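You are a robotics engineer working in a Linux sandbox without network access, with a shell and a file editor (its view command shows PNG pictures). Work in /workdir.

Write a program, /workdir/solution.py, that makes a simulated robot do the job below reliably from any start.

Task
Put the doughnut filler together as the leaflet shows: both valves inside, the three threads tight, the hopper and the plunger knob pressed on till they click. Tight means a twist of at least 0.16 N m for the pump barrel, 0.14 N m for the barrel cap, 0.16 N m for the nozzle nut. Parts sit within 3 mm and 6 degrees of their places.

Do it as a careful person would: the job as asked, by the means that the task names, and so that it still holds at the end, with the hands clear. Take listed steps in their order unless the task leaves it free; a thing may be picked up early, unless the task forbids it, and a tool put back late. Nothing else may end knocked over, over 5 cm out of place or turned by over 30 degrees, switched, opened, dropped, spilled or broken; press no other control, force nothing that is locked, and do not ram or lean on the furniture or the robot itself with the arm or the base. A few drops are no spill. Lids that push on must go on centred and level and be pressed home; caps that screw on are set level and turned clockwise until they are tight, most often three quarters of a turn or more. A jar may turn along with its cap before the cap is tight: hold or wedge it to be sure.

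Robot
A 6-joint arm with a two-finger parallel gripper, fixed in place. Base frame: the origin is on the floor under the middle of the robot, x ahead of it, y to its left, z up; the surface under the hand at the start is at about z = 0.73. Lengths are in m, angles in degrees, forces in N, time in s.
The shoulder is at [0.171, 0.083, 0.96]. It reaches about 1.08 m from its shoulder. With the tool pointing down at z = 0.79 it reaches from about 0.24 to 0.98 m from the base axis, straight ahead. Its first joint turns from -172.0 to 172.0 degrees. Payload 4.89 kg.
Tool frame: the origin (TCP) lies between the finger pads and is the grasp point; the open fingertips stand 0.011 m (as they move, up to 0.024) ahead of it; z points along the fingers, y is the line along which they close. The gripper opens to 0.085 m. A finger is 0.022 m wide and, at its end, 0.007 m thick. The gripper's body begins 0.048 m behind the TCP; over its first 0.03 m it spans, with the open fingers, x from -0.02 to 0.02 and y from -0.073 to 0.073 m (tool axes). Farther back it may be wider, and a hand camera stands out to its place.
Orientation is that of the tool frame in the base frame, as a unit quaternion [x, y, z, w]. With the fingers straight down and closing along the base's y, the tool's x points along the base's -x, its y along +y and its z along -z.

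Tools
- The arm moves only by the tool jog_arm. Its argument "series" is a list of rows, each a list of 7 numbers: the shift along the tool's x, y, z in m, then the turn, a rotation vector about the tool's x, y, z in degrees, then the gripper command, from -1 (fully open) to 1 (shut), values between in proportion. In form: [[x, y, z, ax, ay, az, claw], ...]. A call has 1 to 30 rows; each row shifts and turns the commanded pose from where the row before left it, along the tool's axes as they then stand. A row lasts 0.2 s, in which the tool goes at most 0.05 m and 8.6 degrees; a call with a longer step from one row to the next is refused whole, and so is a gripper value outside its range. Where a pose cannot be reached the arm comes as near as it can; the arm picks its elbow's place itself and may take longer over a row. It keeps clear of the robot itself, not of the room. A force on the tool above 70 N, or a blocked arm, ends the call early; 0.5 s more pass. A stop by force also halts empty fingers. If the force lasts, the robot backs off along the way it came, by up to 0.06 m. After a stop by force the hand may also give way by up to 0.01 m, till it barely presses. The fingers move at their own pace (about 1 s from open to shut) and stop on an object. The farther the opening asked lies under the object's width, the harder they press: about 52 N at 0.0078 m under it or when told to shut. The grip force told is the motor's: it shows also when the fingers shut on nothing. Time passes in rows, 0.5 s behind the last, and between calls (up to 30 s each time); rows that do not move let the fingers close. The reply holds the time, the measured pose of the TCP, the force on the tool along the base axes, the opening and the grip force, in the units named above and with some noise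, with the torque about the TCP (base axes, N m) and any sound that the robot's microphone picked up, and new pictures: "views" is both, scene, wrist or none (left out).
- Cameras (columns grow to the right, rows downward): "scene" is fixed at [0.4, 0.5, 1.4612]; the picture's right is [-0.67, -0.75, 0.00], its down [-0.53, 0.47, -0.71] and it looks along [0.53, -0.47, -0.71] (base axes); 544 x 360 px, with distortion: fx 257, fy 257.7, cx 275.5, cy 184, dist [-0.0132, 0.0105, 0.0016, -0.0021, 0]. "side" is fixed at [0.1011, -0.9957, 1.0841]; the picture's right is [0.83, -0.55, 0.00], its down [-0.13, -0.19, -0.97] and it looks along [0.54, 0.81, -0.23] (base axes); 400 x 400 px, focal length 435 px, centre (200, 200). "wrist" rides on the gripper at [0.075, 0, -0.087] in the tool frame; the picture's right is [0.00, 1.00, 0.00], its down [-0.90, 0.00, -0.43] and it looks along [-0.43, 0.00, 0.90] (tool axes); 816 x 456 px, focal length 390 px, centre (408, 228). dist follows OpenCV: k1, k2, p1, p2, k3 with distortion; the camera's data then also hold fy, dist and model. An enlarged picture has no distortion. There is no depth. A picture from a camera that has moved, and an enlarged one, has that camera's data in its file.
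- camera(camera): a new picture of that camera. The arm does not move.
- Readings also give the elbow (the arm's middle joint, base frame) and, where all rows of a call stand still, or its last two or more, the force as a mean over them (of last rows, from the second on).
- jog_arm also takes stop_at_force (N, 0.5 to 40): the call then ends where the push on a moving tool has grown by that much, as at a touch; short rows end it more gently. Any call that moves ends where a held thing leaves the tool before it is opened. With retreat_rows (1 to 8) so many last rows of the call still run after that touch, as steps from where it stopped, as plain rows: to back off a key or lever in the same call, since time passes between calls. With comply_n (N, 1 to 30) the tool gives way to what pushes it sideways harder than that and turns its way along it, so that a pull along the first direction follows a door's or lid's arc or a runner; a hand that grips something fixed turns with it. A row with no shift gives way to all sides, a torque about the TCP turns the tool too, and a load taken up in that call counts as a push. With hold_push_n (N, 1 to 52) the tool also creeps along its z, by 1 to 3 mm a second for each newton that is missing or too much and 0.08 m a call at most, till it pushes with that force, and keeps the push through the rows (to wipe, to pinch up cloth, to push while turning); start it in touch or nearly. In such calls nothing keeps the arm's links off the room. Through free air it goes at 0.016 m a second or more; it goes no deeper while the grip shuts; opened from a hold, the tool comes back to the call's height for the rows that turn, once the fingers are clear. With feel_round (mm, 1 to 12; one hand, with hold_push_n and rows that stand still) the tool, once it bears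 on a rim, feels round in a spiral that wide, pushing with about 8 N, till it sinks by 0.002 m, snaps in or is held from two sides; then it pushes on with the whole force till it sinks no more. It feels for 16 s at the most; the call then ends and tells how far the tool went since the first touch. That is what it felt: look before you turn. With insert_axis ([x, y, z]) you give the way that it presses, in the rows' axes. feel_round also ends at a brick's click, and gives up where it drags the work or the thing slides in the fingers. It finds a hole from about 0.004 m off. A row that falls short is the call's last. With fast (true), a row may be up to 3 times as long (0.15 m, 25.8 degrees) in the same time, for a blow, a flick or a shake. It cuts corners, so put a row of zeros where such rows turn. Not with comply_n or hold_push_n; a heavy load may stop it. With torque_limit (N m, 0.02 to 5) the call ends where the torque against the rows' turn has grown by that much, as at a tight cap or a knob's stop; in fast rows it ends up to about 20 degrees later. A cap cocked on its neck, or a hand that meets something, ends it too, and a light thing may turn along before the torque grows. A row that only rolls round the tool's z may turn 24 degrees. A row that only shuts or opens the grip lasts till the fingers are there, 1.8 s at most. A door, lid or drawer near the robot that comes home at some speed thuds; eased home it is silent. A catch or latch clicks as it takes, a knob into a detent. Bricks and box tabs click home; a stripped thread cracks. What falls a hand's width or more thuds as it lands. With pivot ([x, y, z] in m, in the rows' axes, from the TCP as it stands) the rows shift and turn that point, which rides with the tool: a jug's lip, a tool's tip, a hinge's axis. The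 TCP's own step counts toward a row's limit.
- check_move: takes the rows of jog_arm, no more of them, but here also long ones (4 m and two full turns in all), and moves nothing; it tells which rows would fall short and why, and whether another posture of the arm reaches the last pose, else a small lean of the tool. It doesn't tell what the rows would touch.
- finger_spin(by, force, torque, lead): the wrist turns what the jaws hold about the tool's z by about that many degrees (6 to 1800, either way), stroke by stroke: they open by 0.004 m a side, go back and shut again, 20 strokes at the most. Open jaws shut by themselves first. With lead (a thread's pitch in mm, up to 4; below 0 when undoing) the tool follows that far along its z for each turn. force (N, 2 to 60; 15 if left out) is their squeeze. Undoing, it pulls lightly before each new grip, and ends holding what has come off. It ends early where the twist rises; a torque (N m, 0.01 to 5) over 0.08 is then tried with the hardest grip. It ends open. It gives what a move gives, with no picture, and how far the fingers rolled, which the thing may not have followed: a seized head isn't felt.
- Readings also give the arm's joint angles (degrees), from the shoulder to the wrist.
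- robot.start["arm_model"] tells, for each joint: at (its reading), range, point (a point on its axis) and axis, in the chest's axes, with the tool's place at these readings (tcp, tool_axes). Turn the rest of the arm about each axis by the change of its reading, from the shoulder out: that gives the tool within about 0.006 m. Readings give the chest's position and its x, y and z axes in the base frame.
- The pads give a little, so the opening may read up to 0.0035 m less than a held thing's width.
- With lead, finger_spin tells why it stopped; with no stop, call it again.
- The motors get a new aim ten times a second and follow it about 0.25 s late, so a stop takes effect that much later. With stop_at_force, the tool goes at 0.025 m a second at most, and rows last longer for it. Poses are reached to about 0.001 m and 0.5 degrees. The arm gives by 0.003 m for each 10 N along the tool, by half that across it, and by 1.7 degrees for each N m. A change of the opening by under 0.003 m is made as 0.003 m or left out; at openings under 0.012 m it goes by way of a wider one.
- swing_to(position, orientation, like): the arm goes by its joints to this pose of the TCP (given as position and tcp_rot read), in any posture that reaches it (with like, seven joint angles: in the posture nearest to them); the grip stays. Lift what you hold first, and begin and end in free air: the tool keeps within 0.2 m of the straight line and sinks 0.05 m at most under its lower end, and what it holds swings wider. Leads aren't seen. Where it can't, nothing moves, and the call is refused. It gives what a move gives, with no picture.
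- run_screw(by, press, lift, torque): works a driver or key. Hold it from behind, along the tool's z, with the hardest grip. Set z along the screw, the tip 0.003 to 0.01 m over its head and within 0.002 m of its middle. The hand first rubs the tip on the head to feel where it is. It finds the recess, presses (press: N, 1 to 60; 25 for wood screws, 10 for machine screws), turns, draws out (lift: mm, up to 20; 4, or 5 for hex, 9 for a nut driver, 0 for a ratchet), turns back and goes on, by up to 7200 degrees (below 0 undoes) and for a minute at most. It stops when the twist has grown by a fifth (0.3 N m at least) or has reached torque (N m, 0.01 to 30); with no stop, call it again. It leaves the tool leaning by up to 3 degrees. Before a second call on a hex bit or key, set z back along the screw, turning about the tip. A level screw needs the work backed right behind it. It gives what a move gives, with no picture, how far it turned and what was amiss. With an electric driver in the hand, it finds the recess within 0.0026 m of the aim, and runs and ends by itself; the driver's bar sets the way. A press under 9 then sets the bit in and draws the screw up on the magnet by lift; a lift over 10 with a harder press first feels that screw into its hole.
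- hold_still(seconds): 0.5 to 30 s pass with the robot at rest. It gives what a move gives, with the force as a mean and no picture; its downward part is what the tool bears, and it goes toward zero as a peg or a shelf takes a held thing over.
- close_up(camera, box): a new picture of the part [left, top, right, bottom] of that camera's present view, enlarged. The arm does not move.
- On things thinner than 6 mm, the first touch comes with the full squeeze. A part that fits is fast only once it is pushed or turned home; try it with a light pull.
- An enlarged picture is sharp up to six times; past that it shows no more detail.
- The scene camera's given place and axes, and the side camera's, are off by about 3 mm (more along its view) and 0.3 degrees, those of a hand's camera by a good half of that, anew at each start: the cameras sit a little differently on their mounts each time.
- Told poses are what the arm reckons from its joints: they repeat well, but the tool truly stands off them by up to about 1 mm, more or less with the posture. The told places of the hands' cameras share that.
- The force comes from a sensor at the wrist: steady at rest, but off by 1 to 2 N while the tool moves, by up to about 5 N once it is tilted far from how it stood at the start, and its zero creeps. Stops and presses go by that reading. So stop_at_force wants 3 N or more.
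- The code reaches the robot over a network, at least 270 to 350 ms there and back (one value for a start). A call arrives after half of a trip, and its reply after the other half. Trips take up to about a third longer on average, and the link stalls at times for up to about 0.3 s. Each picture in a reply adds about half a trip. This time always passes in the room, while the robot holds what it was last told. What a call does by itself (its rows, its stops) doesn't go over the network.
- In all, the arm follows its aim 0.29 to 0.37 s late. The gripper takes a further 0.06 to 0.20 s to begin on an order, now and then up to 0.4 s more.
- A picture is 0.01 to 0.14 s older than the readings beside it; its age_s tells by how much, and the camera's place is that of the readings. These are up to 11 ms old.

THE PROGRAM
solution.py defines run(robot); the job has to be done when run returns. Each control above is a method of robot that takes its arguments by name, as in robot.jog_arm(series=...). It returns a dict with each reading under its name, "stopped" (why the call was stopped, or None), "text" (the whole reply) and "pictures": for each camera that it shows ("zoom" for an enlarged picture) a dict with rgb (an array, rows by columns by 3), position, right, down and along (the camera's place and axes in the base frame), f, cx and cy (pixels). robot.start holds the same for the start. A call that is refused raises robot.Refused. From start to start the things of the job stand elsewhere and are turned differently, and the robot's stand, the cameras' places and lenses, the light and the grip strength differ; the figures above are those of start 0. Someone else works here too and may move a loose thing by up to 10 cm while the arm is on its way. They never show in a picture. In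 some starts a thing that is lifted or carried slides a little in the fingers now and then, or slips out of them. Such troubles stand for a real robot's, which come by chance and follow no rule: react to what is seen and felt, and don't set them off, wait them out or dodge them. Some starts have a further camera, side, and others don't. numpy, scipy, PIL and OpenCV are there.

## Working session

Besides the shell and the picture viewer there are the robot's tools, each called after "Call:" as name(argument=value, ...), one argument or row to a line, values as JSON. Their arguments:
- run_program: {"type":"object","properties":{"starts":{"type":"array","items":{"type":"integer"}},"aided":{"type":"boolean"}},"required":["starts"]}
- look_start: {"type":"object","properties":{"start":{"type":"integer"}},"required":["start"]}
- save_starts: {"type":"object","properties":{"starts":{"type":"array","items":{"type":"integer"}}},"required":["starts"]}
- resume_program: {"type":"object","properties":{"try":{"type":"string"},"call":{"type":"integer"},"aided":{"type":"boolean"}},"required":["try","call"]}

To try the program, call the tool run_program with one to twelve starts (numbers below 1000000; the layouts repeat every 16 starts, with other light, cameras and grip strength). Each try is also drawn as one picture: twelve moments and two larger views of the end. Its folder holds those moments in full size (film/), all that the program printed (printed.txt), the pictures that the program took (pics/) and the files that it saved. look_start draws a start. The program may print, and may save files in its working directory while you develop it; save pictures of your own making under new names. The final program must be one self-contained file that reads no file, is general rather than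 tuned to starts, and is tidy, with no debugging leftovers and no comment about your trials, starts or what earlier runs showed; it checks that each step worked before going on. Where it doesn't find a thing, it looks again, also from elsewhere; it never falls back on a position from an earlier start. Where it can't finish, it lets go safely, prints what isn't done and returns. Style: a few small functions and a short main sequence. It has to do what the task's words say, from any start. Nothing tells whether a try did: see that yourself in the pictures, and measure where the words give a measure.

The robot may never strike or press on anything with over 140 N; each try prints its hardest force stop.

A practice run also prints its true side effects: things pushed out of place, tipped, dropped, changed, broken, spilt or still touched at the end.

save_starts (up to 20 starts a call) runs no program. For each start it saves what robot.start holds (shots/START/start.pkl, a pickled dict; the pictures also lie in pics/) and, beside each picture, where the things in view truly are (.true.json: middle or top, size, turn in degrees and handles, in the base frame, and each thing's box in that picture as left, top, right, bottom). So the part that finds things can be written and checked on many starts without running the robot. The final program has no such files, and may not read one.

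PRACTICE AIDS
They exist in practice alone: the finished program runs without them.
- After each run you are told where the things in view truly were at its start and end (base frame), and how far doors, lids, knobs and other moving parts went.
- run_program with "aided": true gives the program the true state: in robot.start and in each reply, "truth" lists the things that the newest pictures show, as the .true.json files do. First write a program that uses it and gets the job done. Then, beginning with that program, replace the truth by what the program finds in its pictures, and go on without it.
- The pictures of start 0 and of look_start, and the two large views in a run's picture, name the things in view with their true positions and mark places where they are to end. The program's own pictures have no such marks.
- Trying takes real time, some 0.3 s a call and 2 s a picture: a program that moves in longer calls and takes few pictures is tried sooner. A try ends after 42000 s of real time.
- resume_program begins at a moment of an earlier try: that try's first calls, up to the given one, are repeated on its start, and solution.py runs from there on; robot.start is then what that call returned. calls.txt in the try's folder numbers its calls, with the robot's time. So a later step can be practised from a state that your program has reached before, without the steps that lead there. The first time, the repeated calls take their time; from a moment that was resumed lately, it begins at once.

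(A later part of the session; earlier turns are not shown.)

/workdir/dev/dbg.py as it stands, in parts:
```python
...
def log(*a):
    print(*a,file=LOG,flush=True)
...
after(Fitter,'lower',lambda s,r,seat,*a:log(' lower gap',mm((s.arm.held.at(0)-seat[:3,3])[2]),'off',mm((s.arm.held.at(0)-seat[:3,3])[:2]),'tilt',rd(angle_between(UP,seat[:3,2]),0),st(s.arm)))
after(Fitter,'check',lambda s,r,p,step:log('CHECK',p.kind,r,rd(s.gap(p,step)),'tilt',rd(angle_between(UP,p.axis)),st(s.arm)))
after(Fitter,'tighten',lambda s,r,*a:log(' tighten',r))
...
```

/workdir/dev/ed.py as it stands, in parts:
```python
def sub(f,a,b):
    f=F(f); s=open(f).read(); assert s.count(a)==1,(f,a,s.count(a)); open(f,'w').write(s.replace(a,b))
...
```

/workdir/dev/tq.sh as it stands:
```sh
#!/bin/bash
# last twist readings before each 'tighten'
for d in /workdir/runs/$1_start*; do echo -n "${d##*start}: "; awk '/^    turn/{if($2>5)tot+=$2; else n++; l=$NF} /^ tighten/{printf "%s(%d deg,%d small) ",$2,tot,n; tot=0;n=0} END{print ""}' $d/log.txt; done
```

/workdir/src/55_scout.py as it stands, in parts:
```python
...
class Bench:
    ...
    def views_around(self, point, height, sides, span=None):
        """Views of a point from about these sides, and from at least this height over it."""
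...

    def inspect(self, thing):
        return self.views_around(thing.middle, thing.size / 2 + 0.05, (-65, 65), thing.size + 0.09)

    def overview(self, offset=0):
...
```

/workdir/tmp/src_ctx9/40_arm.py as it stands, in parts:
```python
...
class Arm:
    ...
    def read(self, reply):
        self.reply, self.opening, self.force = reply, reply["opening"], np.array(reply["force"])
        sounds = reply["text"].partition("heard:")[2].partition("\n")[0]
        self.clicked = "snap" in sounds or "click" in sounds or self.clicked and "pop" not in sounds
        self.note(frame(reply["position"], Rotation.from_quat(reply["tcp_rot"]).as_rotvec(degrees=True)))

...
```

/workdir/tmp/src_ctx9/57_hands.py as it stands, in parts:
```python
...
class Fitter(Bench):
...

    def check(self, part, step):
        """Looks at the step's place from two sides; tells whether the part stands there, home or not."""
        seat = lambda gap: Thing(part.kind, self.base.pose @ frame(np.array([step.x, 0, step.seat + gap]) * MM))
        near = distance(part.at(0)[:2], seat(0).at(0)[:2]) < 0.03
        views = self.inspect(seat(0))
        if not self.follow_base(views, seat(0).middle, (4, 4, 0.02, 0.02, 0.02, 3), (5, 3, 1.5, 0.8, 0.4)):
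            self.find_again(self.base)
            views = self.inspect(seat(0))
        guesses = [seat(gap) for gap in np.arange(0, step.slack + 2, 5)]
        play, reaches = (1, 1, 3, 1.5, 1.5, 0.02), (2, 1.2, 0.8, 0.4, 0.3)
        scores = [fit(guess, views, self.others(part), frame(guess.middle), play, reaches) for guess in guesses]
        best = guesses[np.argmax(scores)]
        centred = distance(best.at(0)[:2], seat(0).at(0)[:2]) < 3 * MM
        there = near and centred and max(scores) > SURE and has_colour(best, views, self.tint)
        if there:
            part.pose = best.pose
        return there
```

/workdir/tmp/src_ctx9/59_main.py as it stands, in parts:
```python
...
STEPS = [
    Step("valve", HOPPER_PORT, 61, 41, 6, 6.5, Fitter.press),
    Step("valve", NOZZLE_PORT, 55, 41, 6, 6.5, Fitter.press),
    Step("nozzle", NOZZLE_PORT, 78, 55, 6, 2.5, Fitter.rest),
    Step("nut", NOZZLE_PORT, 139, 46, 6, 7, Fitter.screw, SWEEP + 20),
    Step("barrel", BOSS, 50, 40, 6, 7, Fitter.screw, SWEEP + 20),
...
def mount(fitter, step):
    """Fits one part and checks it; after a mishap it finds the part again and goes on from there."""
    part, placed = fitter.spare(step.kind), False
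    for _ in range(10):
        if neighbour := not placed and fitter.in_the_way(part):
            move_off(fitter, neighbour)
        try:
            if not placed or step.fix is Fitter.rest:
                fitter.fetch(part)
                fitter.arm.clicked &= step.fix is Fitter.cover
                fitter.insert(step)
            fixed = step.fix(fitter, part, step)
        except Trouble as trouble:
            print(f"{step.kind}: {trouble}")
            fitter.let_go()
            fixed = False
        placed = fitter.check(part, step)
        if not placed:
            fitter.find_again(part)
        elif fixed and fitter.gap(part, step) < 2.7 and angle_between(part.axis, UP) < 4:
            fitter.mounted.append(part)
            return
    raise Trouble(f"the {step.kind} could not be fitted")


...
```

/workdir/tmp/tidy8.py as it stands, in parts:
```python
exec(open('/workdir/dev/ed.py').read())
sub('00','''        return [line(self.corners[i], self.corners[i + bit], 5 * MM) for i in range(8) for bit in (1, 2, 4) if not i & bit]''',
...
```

Call:
run_program(
  starts=[161,166,168,169,170,171,172,173],
)

```text
start 161: the program ran to its end; ended at 2151 s after 1121 calls; force stops 0; side effects: none; picture: runs/041_start161/film.png
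truly, at the start (base frame, m): filler base middle [0.589, -0.117, 0.76], turned -6.0 degrees; valve middle [0.558, -0.23, 0.748], turned -6.0 degrees; valve middle [0.62, 0.262, 0.748], turned 168.0 degrees; piston middle [0.598, -0.506, 0.791], turned -80.0 degrees; return spring middle [0.382, -0.195, 0.745], turned 36.0 degrees; filling nozzle middle [0.479, -0.391, 0.772], turned 97.0 degrees; hopper lid middle [0.395, 0.131, 0.747], turned -122.0 degrees; pump barrel middle [0.491, -0.275, 0.749], turned -53.0 degrees; barrel cap middle [0.569, -0.368, 0.738], turned 145.0 degrees; plunger knob middle [0.627, -0.587, 0.744], turned -139.0 degrees; nozzle nut middle [0.501, -0.48, 0.738], turned -124.0 degrees; hopper middle [0.678, 0.148, 0.776], turned -160.0 degrees; draining board middle [0.617, 0.056, 0.739], turned -86.0 degrees; leaflet middle [0.855, -0.236, 0.863], turned -85.0 degrees; piston holder middle [0.598, -0.506, 0.741], turned -80.0 degrees
truly, at the end (base frame, m): filler base middle [0.589, -0.117, 0.76], turned -6.0 degrees; valve middle [0.514, -0.109, 0.789], turned 4.0 degrees; valve middle [0.673, -0.125, 0.789], turned -172.0 degrees; piston middle [0.601, -0.118, 0.837], turned -60.0 degrees; return spring middle [0.601, -0.118, 0.866], turned 56.0 degrees; filling nozzle middle [0.673, -0.126, 0.827], turned 137.0 degrees; hopper lid middle [0.513, -0.108, 0.921], turned -72.0 degrees; pump barrel middle [0.601, -0.118, 0.808], turned 64.0 degrees; barrel cap middle [0.601, -0.118, 0.843], turned -120.0 degrees; plunger knob middle [0.601, -0.118, 0.898], turned -148.0 degrees; nozzle nut middle [0.673, -0.125, 0.784], turned 19.0 degrees; hopper middle [0.514, -0.109, 0.846], turned 49.0 degrees; draining board middle [0.617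, 0.056, 0.739], turned -86.0 degrees; leaflet middle [0.855, -0.236, 0.863], turned -85.0 degrees
barrel: the barrel is not where it was

start 166: the program ran to its end; ended at 2059 s after 1091 calls; force stops 0; side effects: none; picture: runs/041_start166/film.png
truly, at the start (base frame, m): filler base middle [0.735, 0.111, 0.76], turned 78.0 degrees; valve middle [0.571, 0.139, 0.748], turned 47.0 degrees; valve middle [0.615, 0.189, 0.748], turned -71.0 degrees; piston middle [0.926, -0.032, 0.791], turned -123.0 degrees; return spring middle [0.887, 0.073, 0.745], turned 60.0 degrees; filling nozzle middle [0.752, -0.125, 0.772], turned 139.0 degrees; hopper lid middle [0.677, 0.561, 0.747], turned 145.0 degrees; pump barrel middle [0.578, 0.022, 0.749], turned -8.0 degrees; barrel cap middle [0.879, -0.151, 0.738], turned -116.0 degrees; plunger knob middle [0.542, 0.237, 0.744], turned -51.0 degrees; nozzle nut middle [0.63, -0.106, 0.738], turned 19.0 degrees; hopper middle [0.882, 0.573, 0.77], turned -78.0 degrees; draining board middle [0.748, 0.39, 0.739], turned -90.0 degrees
truly, at the end (base frame, m): filler base middle [0.735, 0.111, 0.76], turned 78.0 degrees; valve middle [0.719, 0.038, 0.789], turned 37.0 degrees; valve middle [0.753, 0.194, 0.789], turned -81.0 degrees; piston middle [0.737, 0.123, 0.837], turned -113.0 degrees; return spring middle [0.736, 0.123, 0.866], turned 60.0 degrees; filling nozzle middle [0.752, 0.193, 0.827], turned 159.0 degrees; hopper lid middle [0.718, 0.038, 0.921], turned 105.0 degrees; pump barrel middle [0.737, 0.123, 0.808], turned -146.0 degrees; barrel cap middle [0.737, 0.123, 0.843], turned -26.0 degrees; plunger knob middle [0.737, 0.123, 0.898], turned -61.0 degrees; nozzle nut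 middle [0.752, 0.194, 0.784], turned 144.0 degrees; hopper middle [0.719, 0.037, 0.846], turned 79.0 degrees; piston holder middle [0.926, -0.032, 0.741], turned -123.0 degrees; leaflet middle [1.021, 0.245, 0.863], turned -91.0 degrees; order ticket middle [0.698, -0.268, 0.769], turned -90.0 degrees; ticket holder middle [0.698, -0.268, 0.742], turned -90.0 degrees

start 168: the program ran to its end; ended at 2278 s after 1164 calls; force stops 1, the hardest at 70 N; side effects: none; picture: runs/041_start168/film.png
truly, at the start (base frame, m): filler base middle [0.529, -0.253, 0.76], turned 13.0 degrees; valve middle [0.784, -0.154, 0.748], turned -143.0 degrees; valve middle [0.717, -0.234, 0.748], turned 157.0 degrees; piston middle [0.77, -0.482, 0.791], turned -71.0 degrees; return spring middle [0.576, -0.394, 0.745], turned -114.0 degrees; filling nozzle middle [0.358, -0.416, 0.772], turned -45.0 degrees; hopper lid middle [0.729, 0.138, 0.747], turned -145.0 degrees; pump barrel middle [0.644, -0.461, 0.749], turned -36.0 degrees; barrel cap middle [0.429, -0.421, 0.738], turned -4.0 degrees; plunger knob middle [0.535, -0.671, 0.744], turned -34.0 degrees; nozzle nut middle [0.716, -0.347, 0.738], turned -121.0 degrees; hopper middle [0.653, -0.068, 0.802], turned -95.0 degrees
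truly, at the end (base frame, m): filler base middle [0.529, -0.253, 0.76], turned 13.0 degrees; valve middle [0.455, -0.269, 0.789], turned 167.0 degrees; valve middle [0.611, -0.234, 0.789], turned 147.0 degrees; piston middle [0.54, -0.25, 0.837], turned -71.0 degrees; return spring middle [0.54, -0.25, 0.866], turned -105.0 degrees; filling nozzle middle [0.61, -0.234, 0.827], turned -15.0 degrees; hopper lid middle [0.455, -0.269, 0.921], turned 165.0 degrees; pump barrel middle [0.54, -0.25, 0.808], turned -156.0 degrees; barrel cap middle [0.54, -0.25, 0.843], turned 87.0 degrees; plunger knob middle [0.54, -0.25, 0.898], turned -45.0 degrees; nozzle nut middle [0.61, -0.234, 0.784], turned 9.0 degrees; hopper middle [0.455, -0.27, 0.846], turned -107.0 degrees; draining board middle [0.607, -0.077, 0.739], turned -95.0 degrees

start 169: the program ran to its end; ended at 2229 s after 1194 calls; force stops 0; side effects: none; picture: runs/041_start169/film.png
truly, at the start (base frame, m): filler base middle [0.425, -0.16, 0.76], turned 178.0 degrees; valve middle [0.462, -0.27, 0.748], turned 150.0 degrees; valve middle [0.713, -0.184, 0.748], turned -26.0 degrees; piston middle [0.664, -0.512, 0.791], turned -99.0 degrees; return spring middle [0.64, -0.6, 0.745], turned -167.0 degrees; filling nozzle middle [0.629, -0.249, 0.772], turned 32.0 degrees; hopper lid middle [0.607, 0.23, 0.747], turned -71.0 degrees; pump barrel middle [0.425, -0.473, 0.749], turned -156.0 degrees; barrel cap middle [0.418, -0.339, 0.738], turned -29.0 degrees; plunger knob middle [0.549, -0.289, 0.744], turned 129.0 degrees; nozzle nut middle [0.389, -0.556, 0.738], turned -173.0 degrees; hopper middle [0.614, 0.076, 0.775], turned -147.0 degrees; draining board middle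 [0.643, -0.013, 0.739], turned -90.0 degrees
truly, at the end (base frame, m): filler base middle [0.424, -0.16, 0.76], turned 178.0 degrees; valve middle [0.34, -0.158, 0.789], turned 30.0 degrees; valve middle [0.5, -0.163, 0.789], turned -35.0 degrees; piston middle [0.412, -0.16, 0.837], turned -95.0 degrees; return spring middle [0.412, -0.16, 0.866], turned -154.0 degrees; filling nozzle middle [0.34, -0.157, 0.827], turned 103.0 degrees; hopper lid middle [0.5, -0.163, 0.921], turned -121.0 degrees; pump barrel middle [0.412, -0.16, 0.808], turned -138.0 degrees; barrel cap middle [0.412, -0.16, 0.843], turned 54.0 degrees; plunger knob middle [0.412, -0.16, 0.898], turned 129.0 degrees; nozzle nut middle [0.34, -0.158, 0.784], turned -67.0 degrees; hopper middle [0.5, -0.163, 0.846], turned 52.0 degrees; draining board middle [0.643, -0.013, 0.739], turned -90.0 degrees; leaflet middle [0.853, -0.314, 0.863], turned -93.0 degrees

start 170: the program ran to its end; ended at 2042 s after 1105 calls; force stops 0; side effects: none; picture: runs/041_start170/film.png
truly, at the start (base frame, m): filler base middle [0.571, -0.237, 0.76], turned -90.0 degrees; valve middle [0.463, 0.021, 0.748], turned 104.0 degrees; valve middle [0.669, -0.062, 0.748], turned -112.0 degrees; piston middle [0.705, -0.376, 0.791], turned -113.0 degrees; return spring middle [0.568, -0.489, 0.745], turned -139.0 degrees; filling nozzle middle [0.402, -0.233, 0.772], turned 16.0 degrees; hopper lid middle [0.348, 0.143, 0.747], turned -99.0 degrees; pump barrel middle [0.691, -0.228, 0.749], turned 143.0 degrees; barrel cap middle [0.779, -0.555, 0.738], turned 105.0 degrees; plunger knob middle [0.465, -0.346, 0.744], turned 178.0 degrees; nozzle nut middle [0.661, -0.464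, 0.738], turned -10.0 degrees; hopper middle [0.437, -0.071, 0.77], turned -12.0 degrees
truly, at the end (base frame, m): filler base middle [0.572, -0.237, 0.76], turned -90.0 degrees; valve middle [0.572, -0.161, 0.789], turned 4.0 degrees; valve middle [0.572, -0.321, 0.789], turned -133.0 degrees; piston middle [0.571, -0.248, 0.837], turned -113.0 degrees; return spring middle [0.571, -0.248, 0.866], turned -129.0 degrees; filling nozzle middle [0.572, -0.32, 0.827], turned 25.0 degrees; hopper lid middle [0.571, -0.16, 0.921], turned -28.0 degrees; pump barrel middle [0.572, -0.249, 0.808], turned 179.0 degrees; barrel cap middle [0.572, -0.249, 0.843], turned -173.0 degrees; plunger knob middle [0.571, -0.248, 0.898], turned -160.0 degrees; nozzle nut middle [0.572, -0.321, 0.784], turned 123.0 degrees; hopper middle [0.571, -0.161, 0.846], turned 39.0 degrees; draining board middle [0.598, 0.04, 0.739], turned -90.0 degrees; leaflet middle [0.861, -0.233, 0.863], turned -88.0 degrees; piston holder middle [0.705, -0.376, 0.741], turned -113.0 degrees

start 171: the program ran to its end; ended at 2005 s after 1071 calls; force stops 0; side effects: none; picture: runs/041_start171/film.png
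truly, at the start (base frame, m): filler base middle [0.579, -0.289, 0.76], turned -86.0 degrees; valve middle [0.734, -0.159, 0.748], turned 114.0 degrees; valve middle [0.461, -0.241, 0.748], turned -66.0 degrees; piston middle [0.753, -0.522, 0.791], turned -52.0 degrees; return spring middle [0.739, -0.317, 0.745], turned -140.0 degrees; filling nozzle middle [0.707, -0.372, 0.772], turned 92.0 degrees; hopper lid middle [0.645, 0.126, 0.747], turned 120.0 degrees; pump barrel middle [0.549, -0.506, 0.749], turned -171.0 degrees; barrel cap middle [0.395, -0.276, 0.738], turned -4.0 degrees; plunger knob middle [0.358, -0.441, 0.744], turned -131.0 degrees; nozzle nut middle [0.334, -0.539, 0.738], turned 167.0 degrees; hopper middle [0.406, -0.11, 0.77], turned 160.0 degrees
truly, at the end (base frame, m): filler base middle [0.579, -0.289, 0.76], turned -86.0 degrees; valve middle [0.586, -0.373, 0.789], turned 85.0 degrees; valve middle [0.575, -0.213, 0.789], turned -56.0 degrees; piston middle [0.58, -0.301, 0.837], turned -42.0 degrees; return spring middle [0.581, -0.3, 0.866], turned -141.0 degrees; filling nozzle middle [0.586, -0.372, 0.827], turned 80.0 degrees; hopper lid middle [0.574, -0.213, 0.921], turned 80.0 degrees; pump barrel middle [0.58, -0.301, 0.808], turned -140.0 degrees; barrel cap middle [0.58, -0.301, 0.843], turned 86.0 degrees; plunger knob middle [0.58, -0.301, 0.898], turned -101.0 degrees; nozzle nut middle [0.585, -0.373, 0.784], turned -97.0 degrees; hopper middle [0.574, -0.213, 0.846], turned 61.0 degrees; draining board middle [0.598, -0.06, 0.739], turned -90.0 degrees; leaflet middle [0.874, -0.244, 0.863], turned -89.0 degrees

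start 172: the program ran to its end; ended at 2400 s after 1252 calls; force stops 0; side effects: none; picture: runs/041_start172/film.png
truly, at the start (base frame, m): filler base middle [0.634, -0.118, 0.76], turned -88.0 degrees; valve middle [0.464, -0.062, 0.748], turned -4.0 degrees; valve middle [0.574, -0.276, 0.748], turned 36.0 degrees; piston middle [0.719, -0.398, 0.791], turned -88.0 degrees; return spring middle [0.656, -0.324, 0.745], turned -37.0 degrees; filling nozzle middle [0.526, -0.172, 0.772], turned 151.0 degrees; hopper lid middle [0.557, 0.259, 0.747], turned -52.0 degrees; pump barrel middle [0.897, -0.421, 0.749], turned -166.0 degrees; barrel cap middle [0.532, -0.48, 0.738], turned 144.0 degrees; plunger knob middle [0.475, -0.263, 0.744], turned 180.0 degrees; nozzle nut middle [0.366, -0.367, 0.738], turned 109.0 degrees; hopper middle [0.731, 0.217, 0.77], turned 124.0 degrees; draining board middle [0.648, 0.09, 0.739], turned -90.0 degrees
truly, at the end (base frame, m): filler base middle [0.635, -0.118, 0.76], turned -88.0 degrees; valve middle [0.633, -0.043, 0.789], turned -35.0 degrees; valve middle [0.638, -0.203, 0.789], turned 47.0 degrees; piston middle [0.635, -0.13, 0.837], turned 166.0 degrees; return spring middle [0.635, -0.132, 0.866], turned -30.0 degrees; filling nozzle middle [0.638, -0.202, 0.827], turned 158.0 degrees; hopper lid middle [0.632, -0.042, 0.921], turned -82.0 degrees; pump barrel middle [0.635, -0.13, 0.808], turned 23.0 degrees; barrel cap middle [0.635, -0.13, 0.843], turned -124.0 degrees; plunger knob middle [0.635, -0.13, 0.898], turned -160.0 degrees; nozzle nut middle [0.638, -0.202, 0.784], turned -135.0 degrees; hopper middle [0.632, -0.042, 0.846], turned 69.0 degrees; draining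 board middle [0.648, 0.09, 0.739], turned -90.0 degrees; leaflet middle [0.888, -0.127, 0.863], turned -86.0 degrees
valve: the valve is not where it was
piston: stopped in row 11: the held thing left the tool; the commanded pose is now the measured one

start 173: the program ran to its end; ended at 2114 s after 1170 calls; force stops 0; side effects: none; picture: runs/041_start173/film.png
truly, at the start (base frame, m): filler base middle [0.578, -0.185, 0.76], turned -90.0 degrees; valve middle [0.411, -0.044, 0.748], turned -146.0 degrees; valve middle [0.512, 0.156, 0.748], turned 124.0 degrees; piston middle [0.677, -0.389, 0.791], turned -88.0 degrees; return spring middle [0.561, -0.51, 0.745], turned -19.0 degrees; filling nozzle middle [0.614, -0.512, 0.772], turned 63.0 degrees; hopper lid middle [0.576, 0.251, 0.747], turned 162.0 degrees; pump barrel middle [0.69, -0.228, 0.749], turned -78.0 degrees; barrel cap middle [0.702, -0.14, 0.738], turned 4.0 degrees; plunger knob middle [0.435, -0.443, 0.744], turned -65.0 degrees; nozzle nut middle [0.606, -0.366, 0.738], turned -88.0 degrees; hopper middle [0.389, -0.203, 0.77], turned 78.0 degrees
truly, at the end (base frame, m): filler base middle [0.578, -0.185, 0.76], turned -90.0 degrees; valve middle [0.579, -0.109, 0.789], turned -56.0 degrees; valve middle [0.579, -0.27, 0.789], turned 82.0 degrees; piston middle [0.578, -0.197, 0.838], turned -78.0 degrees; return spring middle [0.577, -0.196, 0.866], turned 7.0 degrees; filling nozzle middle [0.579, -0.269, 0.827], turned 72.0 degrees; hopper lid middle [0.578, -0.109, 0.921], turned 122.0 degrees; pump barrel middle [0.578, -0.197, 0.808], turned 58.0 degrees; barrel cap middle [0.578, -0.197, 0.843], turned 64.0 degrees; plunger knob middle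 [0.578, -0.197, 0.898], turned -35.0 degrees; nozzle nut middle [0.579, -0.269, 0.784], turned 100.0 degrees; hopper middle [0.578, -0.109, 0.846], turned 49.0 degrees; draining board middle [0.598, 0.04, 0.739], turned -90.0 degrees; leaflet middle [0.859, -0.249, 0.863], turned -86.0 degrees; piston holder middle [0.676, -0.388, 0.741], turned -88.0 degrees
```

```bash
cd /workdir; cat dev/sum.sh; grep -n "~" runs/041_start168/log.txt | grep -v ": F$" | grep -v "torque against" | cut -c1-330 | head -30
```

```text
#!/bin/bash
# usage: sum.sh 019 -> one line per start
for d in /workdir/runs/$1_start*; do echo -n "${d##*start}: "; awk '
/^CHECK/{printf "%s%s:%s ",substr($2,1,3),($3=="True"?"":"-NO"),$4}
/ tighten /{if($2!="True")printf "[loose] "}
/heard/&&/~/{match($0,/heard: [a-z, ]*/); printf "<%s> ",substr($0,RSTART+7,RLENGTH-7)}
/!!/{printf "\n   %s | ",$0}
/force on the tool passed|blocked/{printf "[FORCE] "}
/left the tool/{if($0!~/w8[0-9]/)printf "[LEFT] "}
/^ push.*feel/{printf "feel "}
/check_held/{if($4+0<0.4||$(NF-4)+0>2.5)printf "(held %s %s %sdeg) ",$2,$4,$(NF-4)}
/^STATE/{t=$4} END{print "t=" t}' $d/log.txt; done
102:    ~ t826 z74.1 F[-0.5, 0.0, -0.7] w42.1/55 stopped in row 8: the torque grew by the amount asked; the commanded pose is now the measured one
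161:    ~ t1395 z120.1 F[0.9, -0.6, 0.8] w36.9/57 stopped in row 7: the torque grew by the amount asked; the commanded pose is now the measured one
233:    ~ t1880 z131.9 F[1.1, -0.7, 1.1] w47.3/54 stopped in row 7: the torque grew by the amount asked; the commanded pose is now the measured one
269:    ~ t2063 z192.7 F[-1.1, 1.7, 27.7] w38.7/53 mf: [-1.08, 1.39, 26.43] | heard: snap
292:    ~ t2176 z161.0 F[-0.6, 0.0, 0.9] w40.0/0 mf: [-3.05, 1.91, 37.86] | heard: snap | stops so far: 1, the hardest at 70 N | stopped in row 3: the force on the tool passed its limit at 70 N (the readings are from after the stop); the commanded pose is now the measured one
```

```bash
cd /workdir; for d in runs/041_*; do echo $d $(grep CHECK $d/log.txt | awk '{printf "%s%s:%s ", substr($2,1,3), ($3=="True"?"":"!"), $4}'); done; dev/tq.sh 041
```

```text
runs/041_start161 val:1.0 val:0.8 noz:-0.4 nut:1.4 bar!:-20.4 bar:-0.3 pis:0.3 cap:0.8 spr:0.0 kno:0.6 hop:-0.2 lid:0.1
runs/041_start166 val:0.9 val:0.4 noz:0.5 nut:0.3 bar:-0.3 pis:0.4 cap:0.3 spr:-1.2 kno:0.3 hop:-0.0 lid:0.2
runs/041_start168 val:2.0 val:2.3 noz:0.7 nut:2.4 bar:0.5 pis:1.0 cap:0.8 spr:-0.9 kno:1.3 hop:0.5 lid:0.8
runs/041_start169 val:1.4 val:1.5 noz:-0.1 nut:1.6 bar:0.5 pis:0.2 cap:1.0 spr:-0.1 kno:0.9 hop:-0.1 lid:0.4
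runs/041_start170 val:0.5 val:0.5 noz:0.4 nut:1.1 bar:-0.2 pis:0.5 cap:0.0 spr:2.0 kno:0.5 hop:-0.3 lid:0.4
runs/041_start171 val:-0.1 val:0.2 noz:-0.7 nut:0.6 bar:-0.8 pis:0.5 cap:-0.2 spr:0.5 kno:-0.3 hop:-0.5 lid:0.1
runs/041_start172 val!:-40.9 val:0.3 val:0.9 noz:-0.2 nut:1.0 bar:-0.4 pis!:107.8 pis:0.1 cap:-0.3 spr:0.1 kno:0.2 hop:-0.1 lid:0.3
runs/041_start173 val:0.6 val:0.9 noz:1.2 nut:0.9 bar:-0.1 pis:0.2 cap:-0.0 spr:1.2 kno:0.2 hop:-0.4 lid:-0.0
161: True(720 deg,1 small) True(720 deg,5 small) True(720 deg,10 small) 
166: True(750 deg,1 small) True(720 deg,8 small) True(720 deg,4 small) 
168: True(720 deg,2 small) True(720 deg,6 small) True(720 deg,4 small) 
169: True(720 deg,8 small) True(720 deg,4 small) False(720 deg,25 small) True(30 deg,4 small) 
170: True(720 deg,10 small) True(720 deg,2 small) True(720 deg,16 small) 
171: True(720 deg,11 small) True(720 deg,4 small) True(720 deg,9 small) 
172: True(720 deg,2 small) True(720 deg,15 small) True(720 deg,13 small) 
173: True(720 deg,11 small) True(720 deg,7 small) True(720 deg,3 small) 
```

```bash
cd /workdir; sed -n 272,300p runs/041_start168/log.txt | cut -c1-260; echo; for d in runs/04[01]_* runs/03[67]_*; do echo -n "${d##*start}: "; awk '/grasp hopper/{p=1;s=""} /CHECK hopper/{p=0} p&&/^ push/{s=s" ["$2" "$3" "$4" "$5" "$6" "$7" "$8"]"} END{print s}' $d/log.txt | sed 's/t[0-9]* //g' | cut -c1-330; done
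```

```text
   fit#82 knob check 0.68 moved [-0.2, 0.5, 1.3] 0.5 tilt 0.5 z 154.3
   fit#83 knob check 0.68 moved [-0.2, 0.6, -3.7] 0.5 tilt 0.5 z 154.3
   fit#84 knob check 0.68 moved [-0.2, 0.6, -8.7] 0.5 tilt 0.5 z 154.3
CHECK knob True 1.3 tilt 0.5 t2089 z234.6 F[-0.4, -0.9, 0.0] w85.3/0
STATE 9 time 2089.4
   fit#85 hopper grasp 0.49 moved [-0.5, -0.1, 0.0] 0.0 tilt 0.0 z 6.5
   fit#86 hopper grasp 0.68 moved [0.1, -0.1, 1.6] 0.9 tilt 0.9 z 8.2
 grasp hopper t2112 z144.5 F[0.6, 0.3, -0.2] w4.4/54 inhand [42.9, -45.3, 129.3] lean 20.0
   fit#87 hopper check_held 0.71 moved [-0.1, 0.1, -0.0] 0.0 tilt 0.9 z 37.8
   fit#88 hopper check_held 0.71 moved [-0.2, 0.1, -0.0] 0.1 tilt 0.9 z 37.7
   fit#89 hopper check_held 0.71 moved [0.0, 0.0, -0.0] 0.0 tilt 0.2 z 98.6
   fit#90 hopper check_held 0.73 moved [0.3, 0.1, 0.0] 0.2 tilt 0.2 z 98.7
   fit#90 base insert 0.59 moved [-0.1, 0.0, 0.0] 0.0 tilt 0.1 z 0.0
    ~ t2138 z189.0 F[1.4, -0.8, 1.1] w4.4/53 stopped in row 18: F
 lower gap 2.0 off [-0.4, -0.2] tilt 0.0 t2138 z189.0 F[1.4, -0.8, 1.1] w4.4/53
    ~ t2161 z162.4 F[0.4, -0.1, 0.5] w40.0/0 stopped in row 21: F
 push 12  t2164 z162.3 F[0.5, 0.6, 12.5] w40.0/0 foot None mean force: [-0.89, 0.28, 11.73]
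 push 20  t2168 z162.2 F[-2.6, 1.1, 20.1] w40.0/0 foot None mean force: [-2.09, 1.1, 19.39]
 push 28  t2171 z162.2 F[-2.0, 1.1, 29.7] w40.0/0 foot None mean force: [-1.97, 0.94, 27.3]
 push 36  t2175 z161.8 F[-2.3, 1.7, 35.6] w40.0/0 foot None mean force: [-2.08, 1.64, 35.18]
    ~ t2176 z161.0 F[-0.6, 0.0, 0.9] w40.0/0 mf: [-3.05, 1.91, 37.86] | heard: snap | stops so far: 1, the hardest at 70 N | stopped in row 3: the force on the tool passed its limit at 70 N (the readings are from after the stop); the commanded pose is now the 
 push 44  t2176 z161.0 F[-0.6, 0.0, 0.9] w40.0/0 foot None 
   fit#90 base check 0.61 moved [0.0, -0.4, -0.0] 0.0 tilt 0.1 z -0.0
   fit#91 hopper check 0.6 moved [-0.1, 0.4, 0.5] 0.1 tilt 0.1 z 51.0
   fit#92 hopper check 0.6 moved [-0.1, 0.4, -4.4] 0.1 tilt 0.2 z 51.0
CHECK hopper True 0.5 tilt 0.1 t2193 z231.5 F[0.1, -0.1, 0.3] w85.3/0
STATE 10 time 2192.8
   fit#93 lid grasp 0.45 moved [-0.3, 0.0, 0.0] 0.0 tilt 0.0 z -0.0
   fit#94 lid grasp 0.54 moved [0.2, -0.2, 0.0] 0.0 tilt 0.1 z -0.0

160:  [12 z162.1 F[-1.5, -0.3, 10.5] w40.1/0] [20 z162.0 F[-2.7, 1.2, 20.3] w40.1/0] [28 z161.2 F[-6.1, 4.1, 28.0] w40.1/0]
161: 
162:  [12 z162.7 F[-0.5, 0.0, 11.7] w39.9/0] [20 z162.8 F[-2.2, 0.2, 21.4] w39.9/0] [28 z162.7 F[-2.9, 0.9, 28.1] w39.9/1] [36 z161.7 F[-5.7, 2.5, 35.7] w39.9/1]
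163:  [12 z162.2 F[-0.8, -0.4, 11.8] w40.2/0] [20 z162.2 F[-2.1, 0.0, 19.0] w40.2/0] [28 z162.1 F[-3.8, 0.7, 28.6] w40.2/0] [36 z161.2 F[-3.6, 3.4, 35.4] w40.2/0]
164:  [12 z162.6 F[-0.3, -0.8, 11.6] w40.0/0] [20 z162.2 F[-1.8, -0.7, 18.9] w40.0/1] [28 z161.5 F[-6.6, -2.0, 28.0] w40.0/0]
165:  [12 z162.4 F[0.1, 0.3, 11.2] w40.1/0] [20 z161.5 F[-5.1, -0.3, 21.3] w40.1/0]
166:  [12 z162.5 F[-0.6, 0.9, 11.8] w40.0/1] [20 z162.3 F[-1.9, 3.2, 20.3] w40.0/1] [28 z161.3 F[-2.8, -0.1, 28.8] w40.3/3]
167:  [10 feel z189.1 F[-0.5, -4.8, 6.6]] [12 z162.4 F[0.0, 0.0, 12.2] w40.0/1] [20 z162.3 F[-1.1, -0.1, 19.2] w40.0/1] [28 z161.0 F[-3.7, 0.4, 28.9] w39.7/0]
161:  [12 z162.0 F[-1.5, 0.7, 12.2] w40.0/0] [20 z161.1 F[-5.6, 3.3, 20.2] w40.0/0]
166:  [12 z162.3 F[0.0, 0.7, 12.5] w40.0/0] [20 z162.1 F[-0.3, 1.4, 20.1] w40.0/0] [28 z161.1 F[-5.8, 1.6, 27.6] w40.0/0]
168:  [12 z162.3 F[0.5, 0.6, 12.5] w40.0/0] [20 z162.2 F[-2.6, 1.1, 20.1] w40.0/0] [28 z162.2 F[-2.0, 1.1, 29.7] w40.0/0] [36 z161.8 F[-2.3, 1.7, 35.6] w40.0/0] [44 z161.0 F[-0.6, 0.0, 0.9] w40.0/0]
169:  [12 z162.2 F[-1.3, 0.8, 12.2] w40.0/0] [20 z162.1 F[-2.1, 1.8, 19.8] w40.0/0] [28 z162.2 F[-3.4, 2.4, 27.5] w40.0/0] [36 z161.1 F[-7.7, 5.9, 36.0] w40.0/0]
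170:  [12 z162.5 F[-1.9, 0.6, 11.5] w40.1/0] [20 z162.3 F[-3.1, 1.2, 18.7] w40.1/0] [28 z161.3 F[-5.9, 3.5, 27.6] w40.1/0]
171:  [12 z162.2 F[0.6, 1.0, 11.8] w40.2/0] [20 z161.9 F[0.1, 2.1, 20.5] w40.2/1] [28 z161.2 F[-3.0, 3.4, 28.1] w40.2/0]
172:  [12 z162.9 F[-1.2, -0.7, 11.8] w40.0/0] [20 z162.8 F[-2.3, -1.1, 18.9] w40.0/0] [28 z162.7 F[-3.4, -0.3, 27.7] w40.0/0] [36 z161.9 F[-7.1, 0.6, 34.2] w40.0/0]
173:  [12 z162.4 F[0.7, 0.6, 12.8] w40.0/1] [20 z162.3 F[-0.7, 0.0, 19.9] w40.0/0] [28 z162.3 F[-1.7, 0.1, 26.9] w40.0/0] [36 z161.3 F[-4.7, 1.2, 36.2] w40.0/0]
144:  [12 z162.4 F[-1.4, 2.3, 11.9] w40.0/1] [20 z161.4 F[-2.8, 4.2, 19.6] w40.0/0]
145:  [12 z162.4 F[-0.1, 0.8, 12.7] w40.0/1] [20 z162.3 F[-1.3, 0.4, 20.1] w40.0/1] [28 z161.2 F[-6.7, 2.3, 28.6] w40.0/0]
146:  [12 z162.5 F[-0.7, 0.9, 12.2] w40.0/0] [20 z162.4 F[-1.0, 1.0, 19.3] w40.0/1] [28 z162.3 F[-2.8, 2.3, 28.9] w40.0/0] [36 z161.4 F[-3.9, 3.1, 34.9] w40.0/0]
147:  [12 z161.7 F[-0.7, -0.8, 12.5] w39.9/1] [20 z161.7 F[-0.3, 0.1, 20.0] w39.9/1] [28 z161.6 F[-2.2, 1.0, 26.5] w39.9/0] [36 z160.6 F[-4.6, 1.2, 37.2] w39.9/0]
148:  [12 z162.1 F[0.4, 0.8, 11.0] w40.0/1] [20 z162.1 F[-2.0, 1.6, 19.9] w40.0/1] [28 z162.0 F[-2.8, 0.4, 26.5] w40.0/1] [36 z161.0 F[-7.3, 1.5, 35.6] w40.0/0]
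149:  [12 z162.1 F[0.6, 0.8, 12.6] w40.0/1] [20 z162.2 F[-0.3, 1.7, 19.7] w40.0/1] [28 z162.2 F[-1.8, 2.0, 26.6] w40.0/0] [36 z161.1 F[-4.1, 2.6, 34.5] w40.0/0]
150:  [12 z162.1 F[-0.4, -0.4, 12.7] w40.0/0] [20 z161.3 F[-1.4, -0.5, 20.8] w40.0/0]
151:  [10 feel z188.7 F[1.0, -1.3, 4.7]] [12 z162.0 F[-0.8, 0.6, 12.1] w40.0/0] [20 z161.8 F[-2.2, 0.8, 21.4] w40.0/0] [28 z161.2 F[-7.0, 1.8, 29.3] w40.0/0]
152:  [12 z162.4 F[-1.4, 0.0, 12.1] w40.0/1] [20 z162.3 F[-1.6, 2.2, 21.8] w40.0/1] [28 z162.1 F[-1.9, 2.1, 26.8] w40.0/0] [36 z161.4 F[-2.8, 3.8, 34.4] w40.0/0]
153:  [12 z162.3 F[-2.4, 0.2, 12.3] w39.9/0] [20 z162.1 F[-3.2, 0.7, 19.5] w39.9/0] [28 z161.1 F[-5.9, 4.4, 27.7] w39.9/0]
154: 
155:  [12 z162.1 F[-1.7, -0.2, 11.4] w40.0/0] [20 z162.0 F[-1.3, 0.7, 20.3] w40.0/0] [28 z161.6 F[-2.6, 1.9, 29.2] w40.0/0] [36 z161.0 F[-4.9, 3.9, 36.1] w40.0/0]
156:  [12 z162.2 F[-0.2, 0.5, 11.6] w40.0/1] [20 z161.8 F[-0.8, 1.1, 20.7] w40.0/0] [28 z161.1 F[-5.7, 2.0, 28.7] w40.0/0]
157:  [12 z163.1 F[0.4, -0.5, 11.9] w40.1/0] [20 z163.0 F[-0.8, 0.3, 19.1] w40.1/0] [28 z162.0 F[-1.1, 2.5, 28.5] w40.1/0]
158:  [12 z162.1 F[-0.1, -0.9, 11.7] w40.1/1] [20 z162.0 F[-0.5, -1.1, 20.1] w40.1/0] [28 z160.9 F[-3.2, 1.2, 28.7] w40.1/0]
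159:  [12 z163.2 F[-2.8, 0.7, 13.2] w40.0/1] [20 z163.1 F[-1.6, 1.1, 19.2] w40.0/0] [28 z163.1 F[-2.7, 0.8, 27.9] w40.0/0] [36 z162.7 F[-3.9, 0.2, 36.2] w40.0/0] [44 z162.2 F[-9.8, 1.2, 43.5] w40.0/0]
```

```bash
cd /workdir; python - <<'EOF'
import glob,numpy as np,collections
G=collections.defaultdict(list);T=collections.defaultdict(list)
rows=[]
for d in sorted(glob.glob('runs/02[03]_*')+glob.glob('runs/03[67]_*')+glob.glob('runs/04[01]_*')):
    if d.endswith(('040_start161','040_start166')): continue
    try: L=open(d+'/log.txt').read().split('\n')
    except: continue
    for a,b in zip(L,L[1:]):
        if a.startswith('CHECK') and b.startswith('STATE'):
            w=a.split(); G[w[1]].append(float(w[3])); T[w[1]].append(float(w[5]))
        elif a.startswith('CHECK') and a.split()[2]=='True': print(d,a[:50])
for k in G: print(k,len(G[k]),'gap mean %.2f sd %.2f min %.1f max %.1f'%(np.mean(G[k]),np.std(G[k]),min(G[k]),max(G[k])),'tilt mean %.2f max %.1f'%(np.mean(T[k]),max(T[k])))
EOF
```

```text
runs/020_start101 CHECK hopper True -0.3 tilt 0.2 t2126 z231.7 F[-0.
runs/023_start116 CHECK valve True 2.8 tilt 1.4 t627 z126.9 F[-0.3, 
valve 95 gap mean 0.89 sd 0.60 min -0.6 max 2.5 tilt mean 0.46 max 1.4
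nozzle 47 gap mean 0.35 sd 0.57 min -0.8 max 1.7 tilt mean 0.33 max 0.8
nut 47 gap mean 1.12 sd 0.46 min 0.2 max 2.4 tilt mean 0.69 max 1.5
barrel 47 gap mean -0.01 sd 0.42 min -0.9 max 0.9 tilt mean 0.18 max 0.5
piston 47 gap mean 0.38 sd 0.38 min -0.5 max 1.1 tilt mean 0.48 max 1.2
cap 47 gap mean 0.54 sd 0.42 min -0.4 max 1.2 tilt mean 0.57 max 1.2
spring 46 gap mean -0.75 sd 1.25 min -3.6 max 2.2 tilt mean 1.01 max 2.7
knob 45 gap mean 0.64 sd 0.43 min -0.3 max 2.1 tilt mean 0.98 max 2.5
hopper 45 gap mean -0.04 sd 0.24 min -0.5 max 0.8 tilt mean 0.12 max 0.4
lid 45 gap mean 0.32 sd 0.23 min -0.1 max 1.0 tilt mean 0.37 max 0.9
```

```bash
cd /workdir; cat > tmp/e.py <<'EOF'
exec(open('/workdir/dev/ed.py').read())
sub('55','''    def inspect(self, thing):
        return self.views_around(thing.middle, thing.size / 2 + 0.05, (-65, 65), thing.size + 0.09)
''','''    def inspect(self, thing, turn=0):
        return self.views_around(thing.middle, thing.size / 2 + 0.05, (turn - 65, turn + 65), thing.size + 0.09)
''')
sub('57','''    def check(self, part, step):
        """Looks at the step's place from two sides; tells whether the part stands there, home or not."""
''','''    def check(self, part, step, turn):
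        """Looks at the step's place from two sides, so far round; tells whether the part stands there, home or not."""
''')
sub('57','''        views = self.inspect(seat(0))
        if not self.follow_base''','''        views = self.inspect(seat(0), turn)
        if not self.follow_base''')
sub('59','''    for _ in range(10):
        if neighbour''','''    for turn in (0, 30, -30) * 3:
        if neighbour''')
sub('59','fitter.check(part, step)','fitter.check(part, step, turn)')
sub('59','HOPPER_PORT, 61, 41, 6, 6.5,','HOPPER_PORT, 61, 41.5, 6, 6,')
sub('59','NOZZLE_PORT, 55, 41, 6, 6.5,','NOZZLE_PORT, 55, 41.5, 6, 6,')
sub('59','NOZZLE_PORT, 139, 46, 6, 7,','NOZZLE_PORT, 139, 46.5, 6, 6.5,')
EOF
python tmp/e.py; sed -i "s/lambda s,r,p,step:log('CHECK'/lambda s,r,p,step,*a:log('CHECK'/" dev/dbg.py; awk 'length>120' src/*.py; ./mk.sh dev/hook.py dev/dbg.py dev/k1.py; grep -n "step.slack\|step.seat" src/57_hands.py; sed -n '/grasp barrel/,/STATE 5/p' runs/041_start161/log.txt | grep -v "turn " | cut -c1-170 | head -40;  sed -n '/STATE 5/,/STATE 6/p' runs/041_start172/log.txt | cut -c1-190
```

```text
252:        return (part.at(0) - self.base.at(step.seat, step.x))[2] / MM
256:        arm, part, depth = self.arm, self.arm.held, (step.entry - step.seat) * MM
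259:            seats = [(0, frame(place(step.seat), UP * yaw)) for yaw in range(0, 360, 10)]
270:                if self.gap(part, step) <= step.slack:
273:            if self.gap(part, step) <= step.slack:
308:        arm, terrain, rim = self.arm, self.terrain(part), self.base.at(step.seat + 131, step.x)
371:        seat = lambda gap: Thing(part.kind, self.base.pose @ frame(np.array([step.x, 0, step.seat + gap]) * MM))
377:        guesses = [seat(gap) for gap in np.arange(0, step.slack + 2, 5)]
 grasp barrel t917 z26.5 F[-1.9, -0.1, 0.3] w37.7/50 inhand [33.8, 0.1, 52.3] lean 50.0
   fit#33 barrel check_held 0.72 moved [-0.0, -0.1, -0.0] 0.0 tilt 90.6 z 49.3
   fit#34 barrel check_held 0.72 moved [0.1, -0.1, -0.0] 0.0 tilt 0.3 z 22.9
    ~ t942 z62.3 F[-0.6, -1.4, -0.6] w37.7/50 stopped in row 6: F
 lower gap 0.5 off [0.5, 0.2] tilt 0.0 t942 z62.3 F[-0.6, -1.4, -0.6] w37.7/50
   fit#35 barrel confirm 0.62 at [420.7, -293.6, 767.5] moved 0.8 tilt 0.0 colour True
   fit#36 barrel grasp 0.68 moved [-0.0, -0.1, -0.0] 0.0 tilt 0.0 z -0.0
   fit#37 barrel grasp 0.69 moved [-0.2, -0.2, -0.0] 0.0 tilt 0.1 z 0.0
 grasp barrel t987 z79.0 F[-1.0, -0.7, -0.1] w36.9/49 inhand [-0.2, 0.3, 78.9] lean 0.0
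   fit#38 barrel check_held 0.71 moved [-0.0, -0.0, -0.0] 0.0 tilt 0.0 z 30.4
   fit#39 barrel check_held 0.76 moved [0.1, 0.0, -0.0] 0.0 tilt 0.2 z 69.7
   fit#39 base insert 0.71 moved [0.1, -0.4, -0.1] 0.0 tilt 0.0 z -0.1
    ~ t1012 z123.4 F[-1.1, -0.2, -3.0] w36.9/48 stopped in row 7: F
 lower gap 4.5 off [0.5, 0.8] tilt 0.0 t1012 z123.4 F[-1.1, -0.2, -3.0] w36.9/48
    ~ t1262 z120.3 F[0.2, -0.6, 0.0] w36.9/49 stopped in row 7: the torque grew by the amount asked; the commanded pose is now the measured one
 tighten True
   fit#39 base check 0.64 moved [-0.0, 0.6, -0.0] 0.0 tilt 0.0 z -0.0
   fit#40 barrel check 0.73 moved [0.3, -0.3, -0.3] 0.1 tilt 0.1 z 39.7
   fit#41 barrel check 0.73 moved [0.3, -0.3, -5.3] 0.1 tilt 0.1 z 39.7
CHECK barrel True -0.3 tilt 0.1 t1321 z164.9 F[-1.1, -0.4, -1.2] w85.3/0
STATE 5 time 1321.3
STATE 5 time 1416.8
   fit#51 piston grasp 0.53 moved [0.1, 1.4, -0.0] 0.0 tilt 0.0 z 4.0
   fit#52 piston grasp 0.56 moved [0.4, 0.6, -0.0] 0.0 tilt 0.1 z 4.3
 grasp piston t1443 z125.8 F[-0.3, -0.2, 0.1] w9.9/45 inhand [0.8, -0.5, 121.5] lean 0.0
   fit#53 piston check_held 0.64 moved [0.1, -0.1, -0.0] 0.0 tilt 0.1 z 33.5
    ~ t1450 z279.4 F[0.1, -1.0, -0.1] w0.0/36 stopped in row 11: the held thing left the tool; the commanded pose is now the measured one
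  !! insert stopped in row 11: the held thing left the tool; the commanded pose is now the measured one
   fit#53 base check 0.63 moved [0.2, -0.3, -0.0] 0.0 tilt 0.2 z -0.0
   fit#54 piston check 0.15 moved [-0.1, 0.2, -0.7] 1.0 tilt 0.9 z 49.3
   fit#55 piston check 0.16 moved [-0.1, -0.1, -2.5] 1.0 tilt 0.9 z 52.5
   fit#56 piston check 0.13 moved [0.3, -0.1, -3.8] 0.0 tilt 0.2 z 56.2
   fit#57 piston check 0.14 moved [1.0, -2.2, -1.5] 1.2 tilt 1.3 z 63.5
   fit#58 piston check 0.14 moved [1.4, -2.0, 0.6] 1.5 tilt 1.6 z 70.6
   fit#59 piston check 0.16 moved [0.9, -1.1, 0.8] 0.5 tilt 0.6 z 75.8
   fit#60 piston check 0.18 moved [0.2, -1.5, -2.6] 1.0 tilt 1.2 z 77.4
   fit#61 piston check 0.2 moved [0.4, -0.2, 1.1] 0.5 tilt 0.7 z 86.1
   fit#62 piston check 0.23 moved [-0.2, -0.1, 1.4] 0.9 tilt 1.1 z 91.4
   fit#63 piston check 0.27 moved [-0.4, 0.0, 0.6] 1.4 tilt 1.5 z 95.6
   fit#64 piston check 0.24 moved [-0.3, 0.1, 2.7] 1.5 tilt 1.6 z 102.7
   fit#65 piston check 0.23 moved [-0.3, 0.1, -2.0] 1.0 tilt 1.2 z 103.0
   fit#66 piston check 0.23 moved [-0.5, 0.4, -1.9] 1.3 tilt 1.3 z 108.1
CHECK piston False 107.8 tilt 0.1 t1471 z214.9 F[-0.2, -0.7, -0.4] w85.3/0
  find piston 0.41 ([760.7, -181.3, 752.1], 82.0) 4
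   fit#67 piston confirm 0.54 at [762.6, -176.6, 739.5] moved 13.5 tilt 95.0 colour True
   fit#68 piston confirm 0.69 at [762.4, -176.1, 739.9] moved 0.7 tilt 95.0 colour True
   fit#69 piston grasp 0.69 moved [-0.4, 0.8, 0.7] 1.0 tilt 95.9 z 15.7
   fit#70 piston grasp 0.63 moved [-0.5, 0.3, -0.0] 0.0 tilt 95.9 z 15.5
 grasp piston t1569 z28.7 F[0.1, -0.1, 0.4] w9.9/45 inhand [-47.0, 0.4, 43.5] lean 31.0
   fit#71 piston check_held 0.64 moved [0.1, 0.0, -0.0] 0.0 tilt 95.9 z 45.7
   fit#72 piston check_held 0.6 moved [-0.3, -0.0, -0.0] 0.0 tilt 0.4 z 24.5
    ~ t1595 z61.9 F[-0.6, 0.6, -3.1] w9.9/45 stopped in row 6: F
 lower gap 0.8 off [0.5, 0.2] tilt 0.0 t1595 z61.9 F[-0.6, 0.6, -3.1] w9.9/45
   fit#73 piston confirm 0.68 at [416.1, -393.0, 787.5] moved 1.0 tilt 0.0 colour True
   fit#74 piston grasp 0.64 moved [0.1, 0.2, -0.0] 0.0 tilt 0.0 z -0.0
   fit#75 piston grasp 0.68 moved [-0.2, 0.2, -0.0] 0.0 tilt 0.2 z 0.1
 grasp piston t1639 z121.5 F[-0.4, -1.0, 0.0] w9.9/45 inhand [0.6, -0.1, 121.4] lean 0.0
   fit#76 piston check_held 0.7 moved [-0.0, -0.0, -0.0] 0.0 tilt 0.2 z 29.6
   fit#77 piston check_held 0.67 moved [0.0, -0.0, -0.0] 0.0 tilt 0.2 z 135.6
   fit#77 base insert 0.69 moved [-0.4, -0.7, 0.0] 0.0 tilt 0.2 z 0.0
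   fit#78 barrel insert 0.67 moved [0.6, -0.3, 0.0] 0.0 tilt 0.4 z 39.6
 lower gap -1.7 off [1.0, -0.8] tilt 0.0 t1669 z169.7 F[-1.6, 0.5, 13.2] w9.9/46
 push 12  t1672 z169.7 F[-2.5, 0.7, 11.0] w9.9/45 foot 48.3 mean force: [-2.5, 0.84, 11.27]
 push 20  t1676 z169.7 F[-1.4, 2.0, 19.7] w9.9/45 foot 48.3 mean force: [-2.33, 1.79, 18.86]
   fit#78 base check 0.6 moved [0.3, 0.3, -0.0] 0.0 tilt 0.2 z -0.0
   fit#79 piston check 0.66 moved [-0.1, -0.1, 0.1] 0.6 tilt 0.6 z 50.1
   fit#80 piston check 0.66 moved [-0.1, -0.1, -4.8] 0.6 tilt 0.6 z 50.2
   fit#81 piston check 0.65 moved [-0.1, -0.1, -9.4] 0.6 tilt 0.6 z 50.6
   fit#82 piston check 0.5 moved [0.2, 0.1, -1.7] 0.6 tilt 0.6 z 63.3
   fit#83 piston check 0.48 moved [0.2, -0.4, -1.0] 0.6 tilt 0.7 z 69.0
   fit#84 piston check 0.45 moved [0.4, -0.3, -1.1] 0.5 tilt 0.6 z 73.9
   fit#85 piston check 0.43 moved [0.6, -0.1, -4.0] 0.2 tilt 0.3 z 76.0
   fit#86 piston check 0.42 moved [0.6, -0.2, -1.0] 0.5 tilt 0.5 z 84.0
   fit#87 piston check 0.41 moved [0.7, 0.0, -3.0] 0.3 tilt 0.3 z 87.0
   fit#88 piston check 0.38 moved [0.6, -0.4, -0.0] 0.8 tilt 0.9 z 95.0
   fit#89 piston check 0.38 moved [0.6, -0.1, -0.7] 0.5 tilt 0.5 z 99.3
   fit#90 piston check 0.36 moved [0.6, -0.2, 0.6] 0.5 tilt 0.6 z 105.6
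   fit#91 piston check 0.36 moved [0.6, -0.0, -0.1] 0.6 tilt 0.6 z 109.9
CHECK piston True 0.1 tilt 0.6 t1700 z215.3 F[-0.2, -0.5, -0.2] w85.3/0
STATE 6 time 1700.1
```

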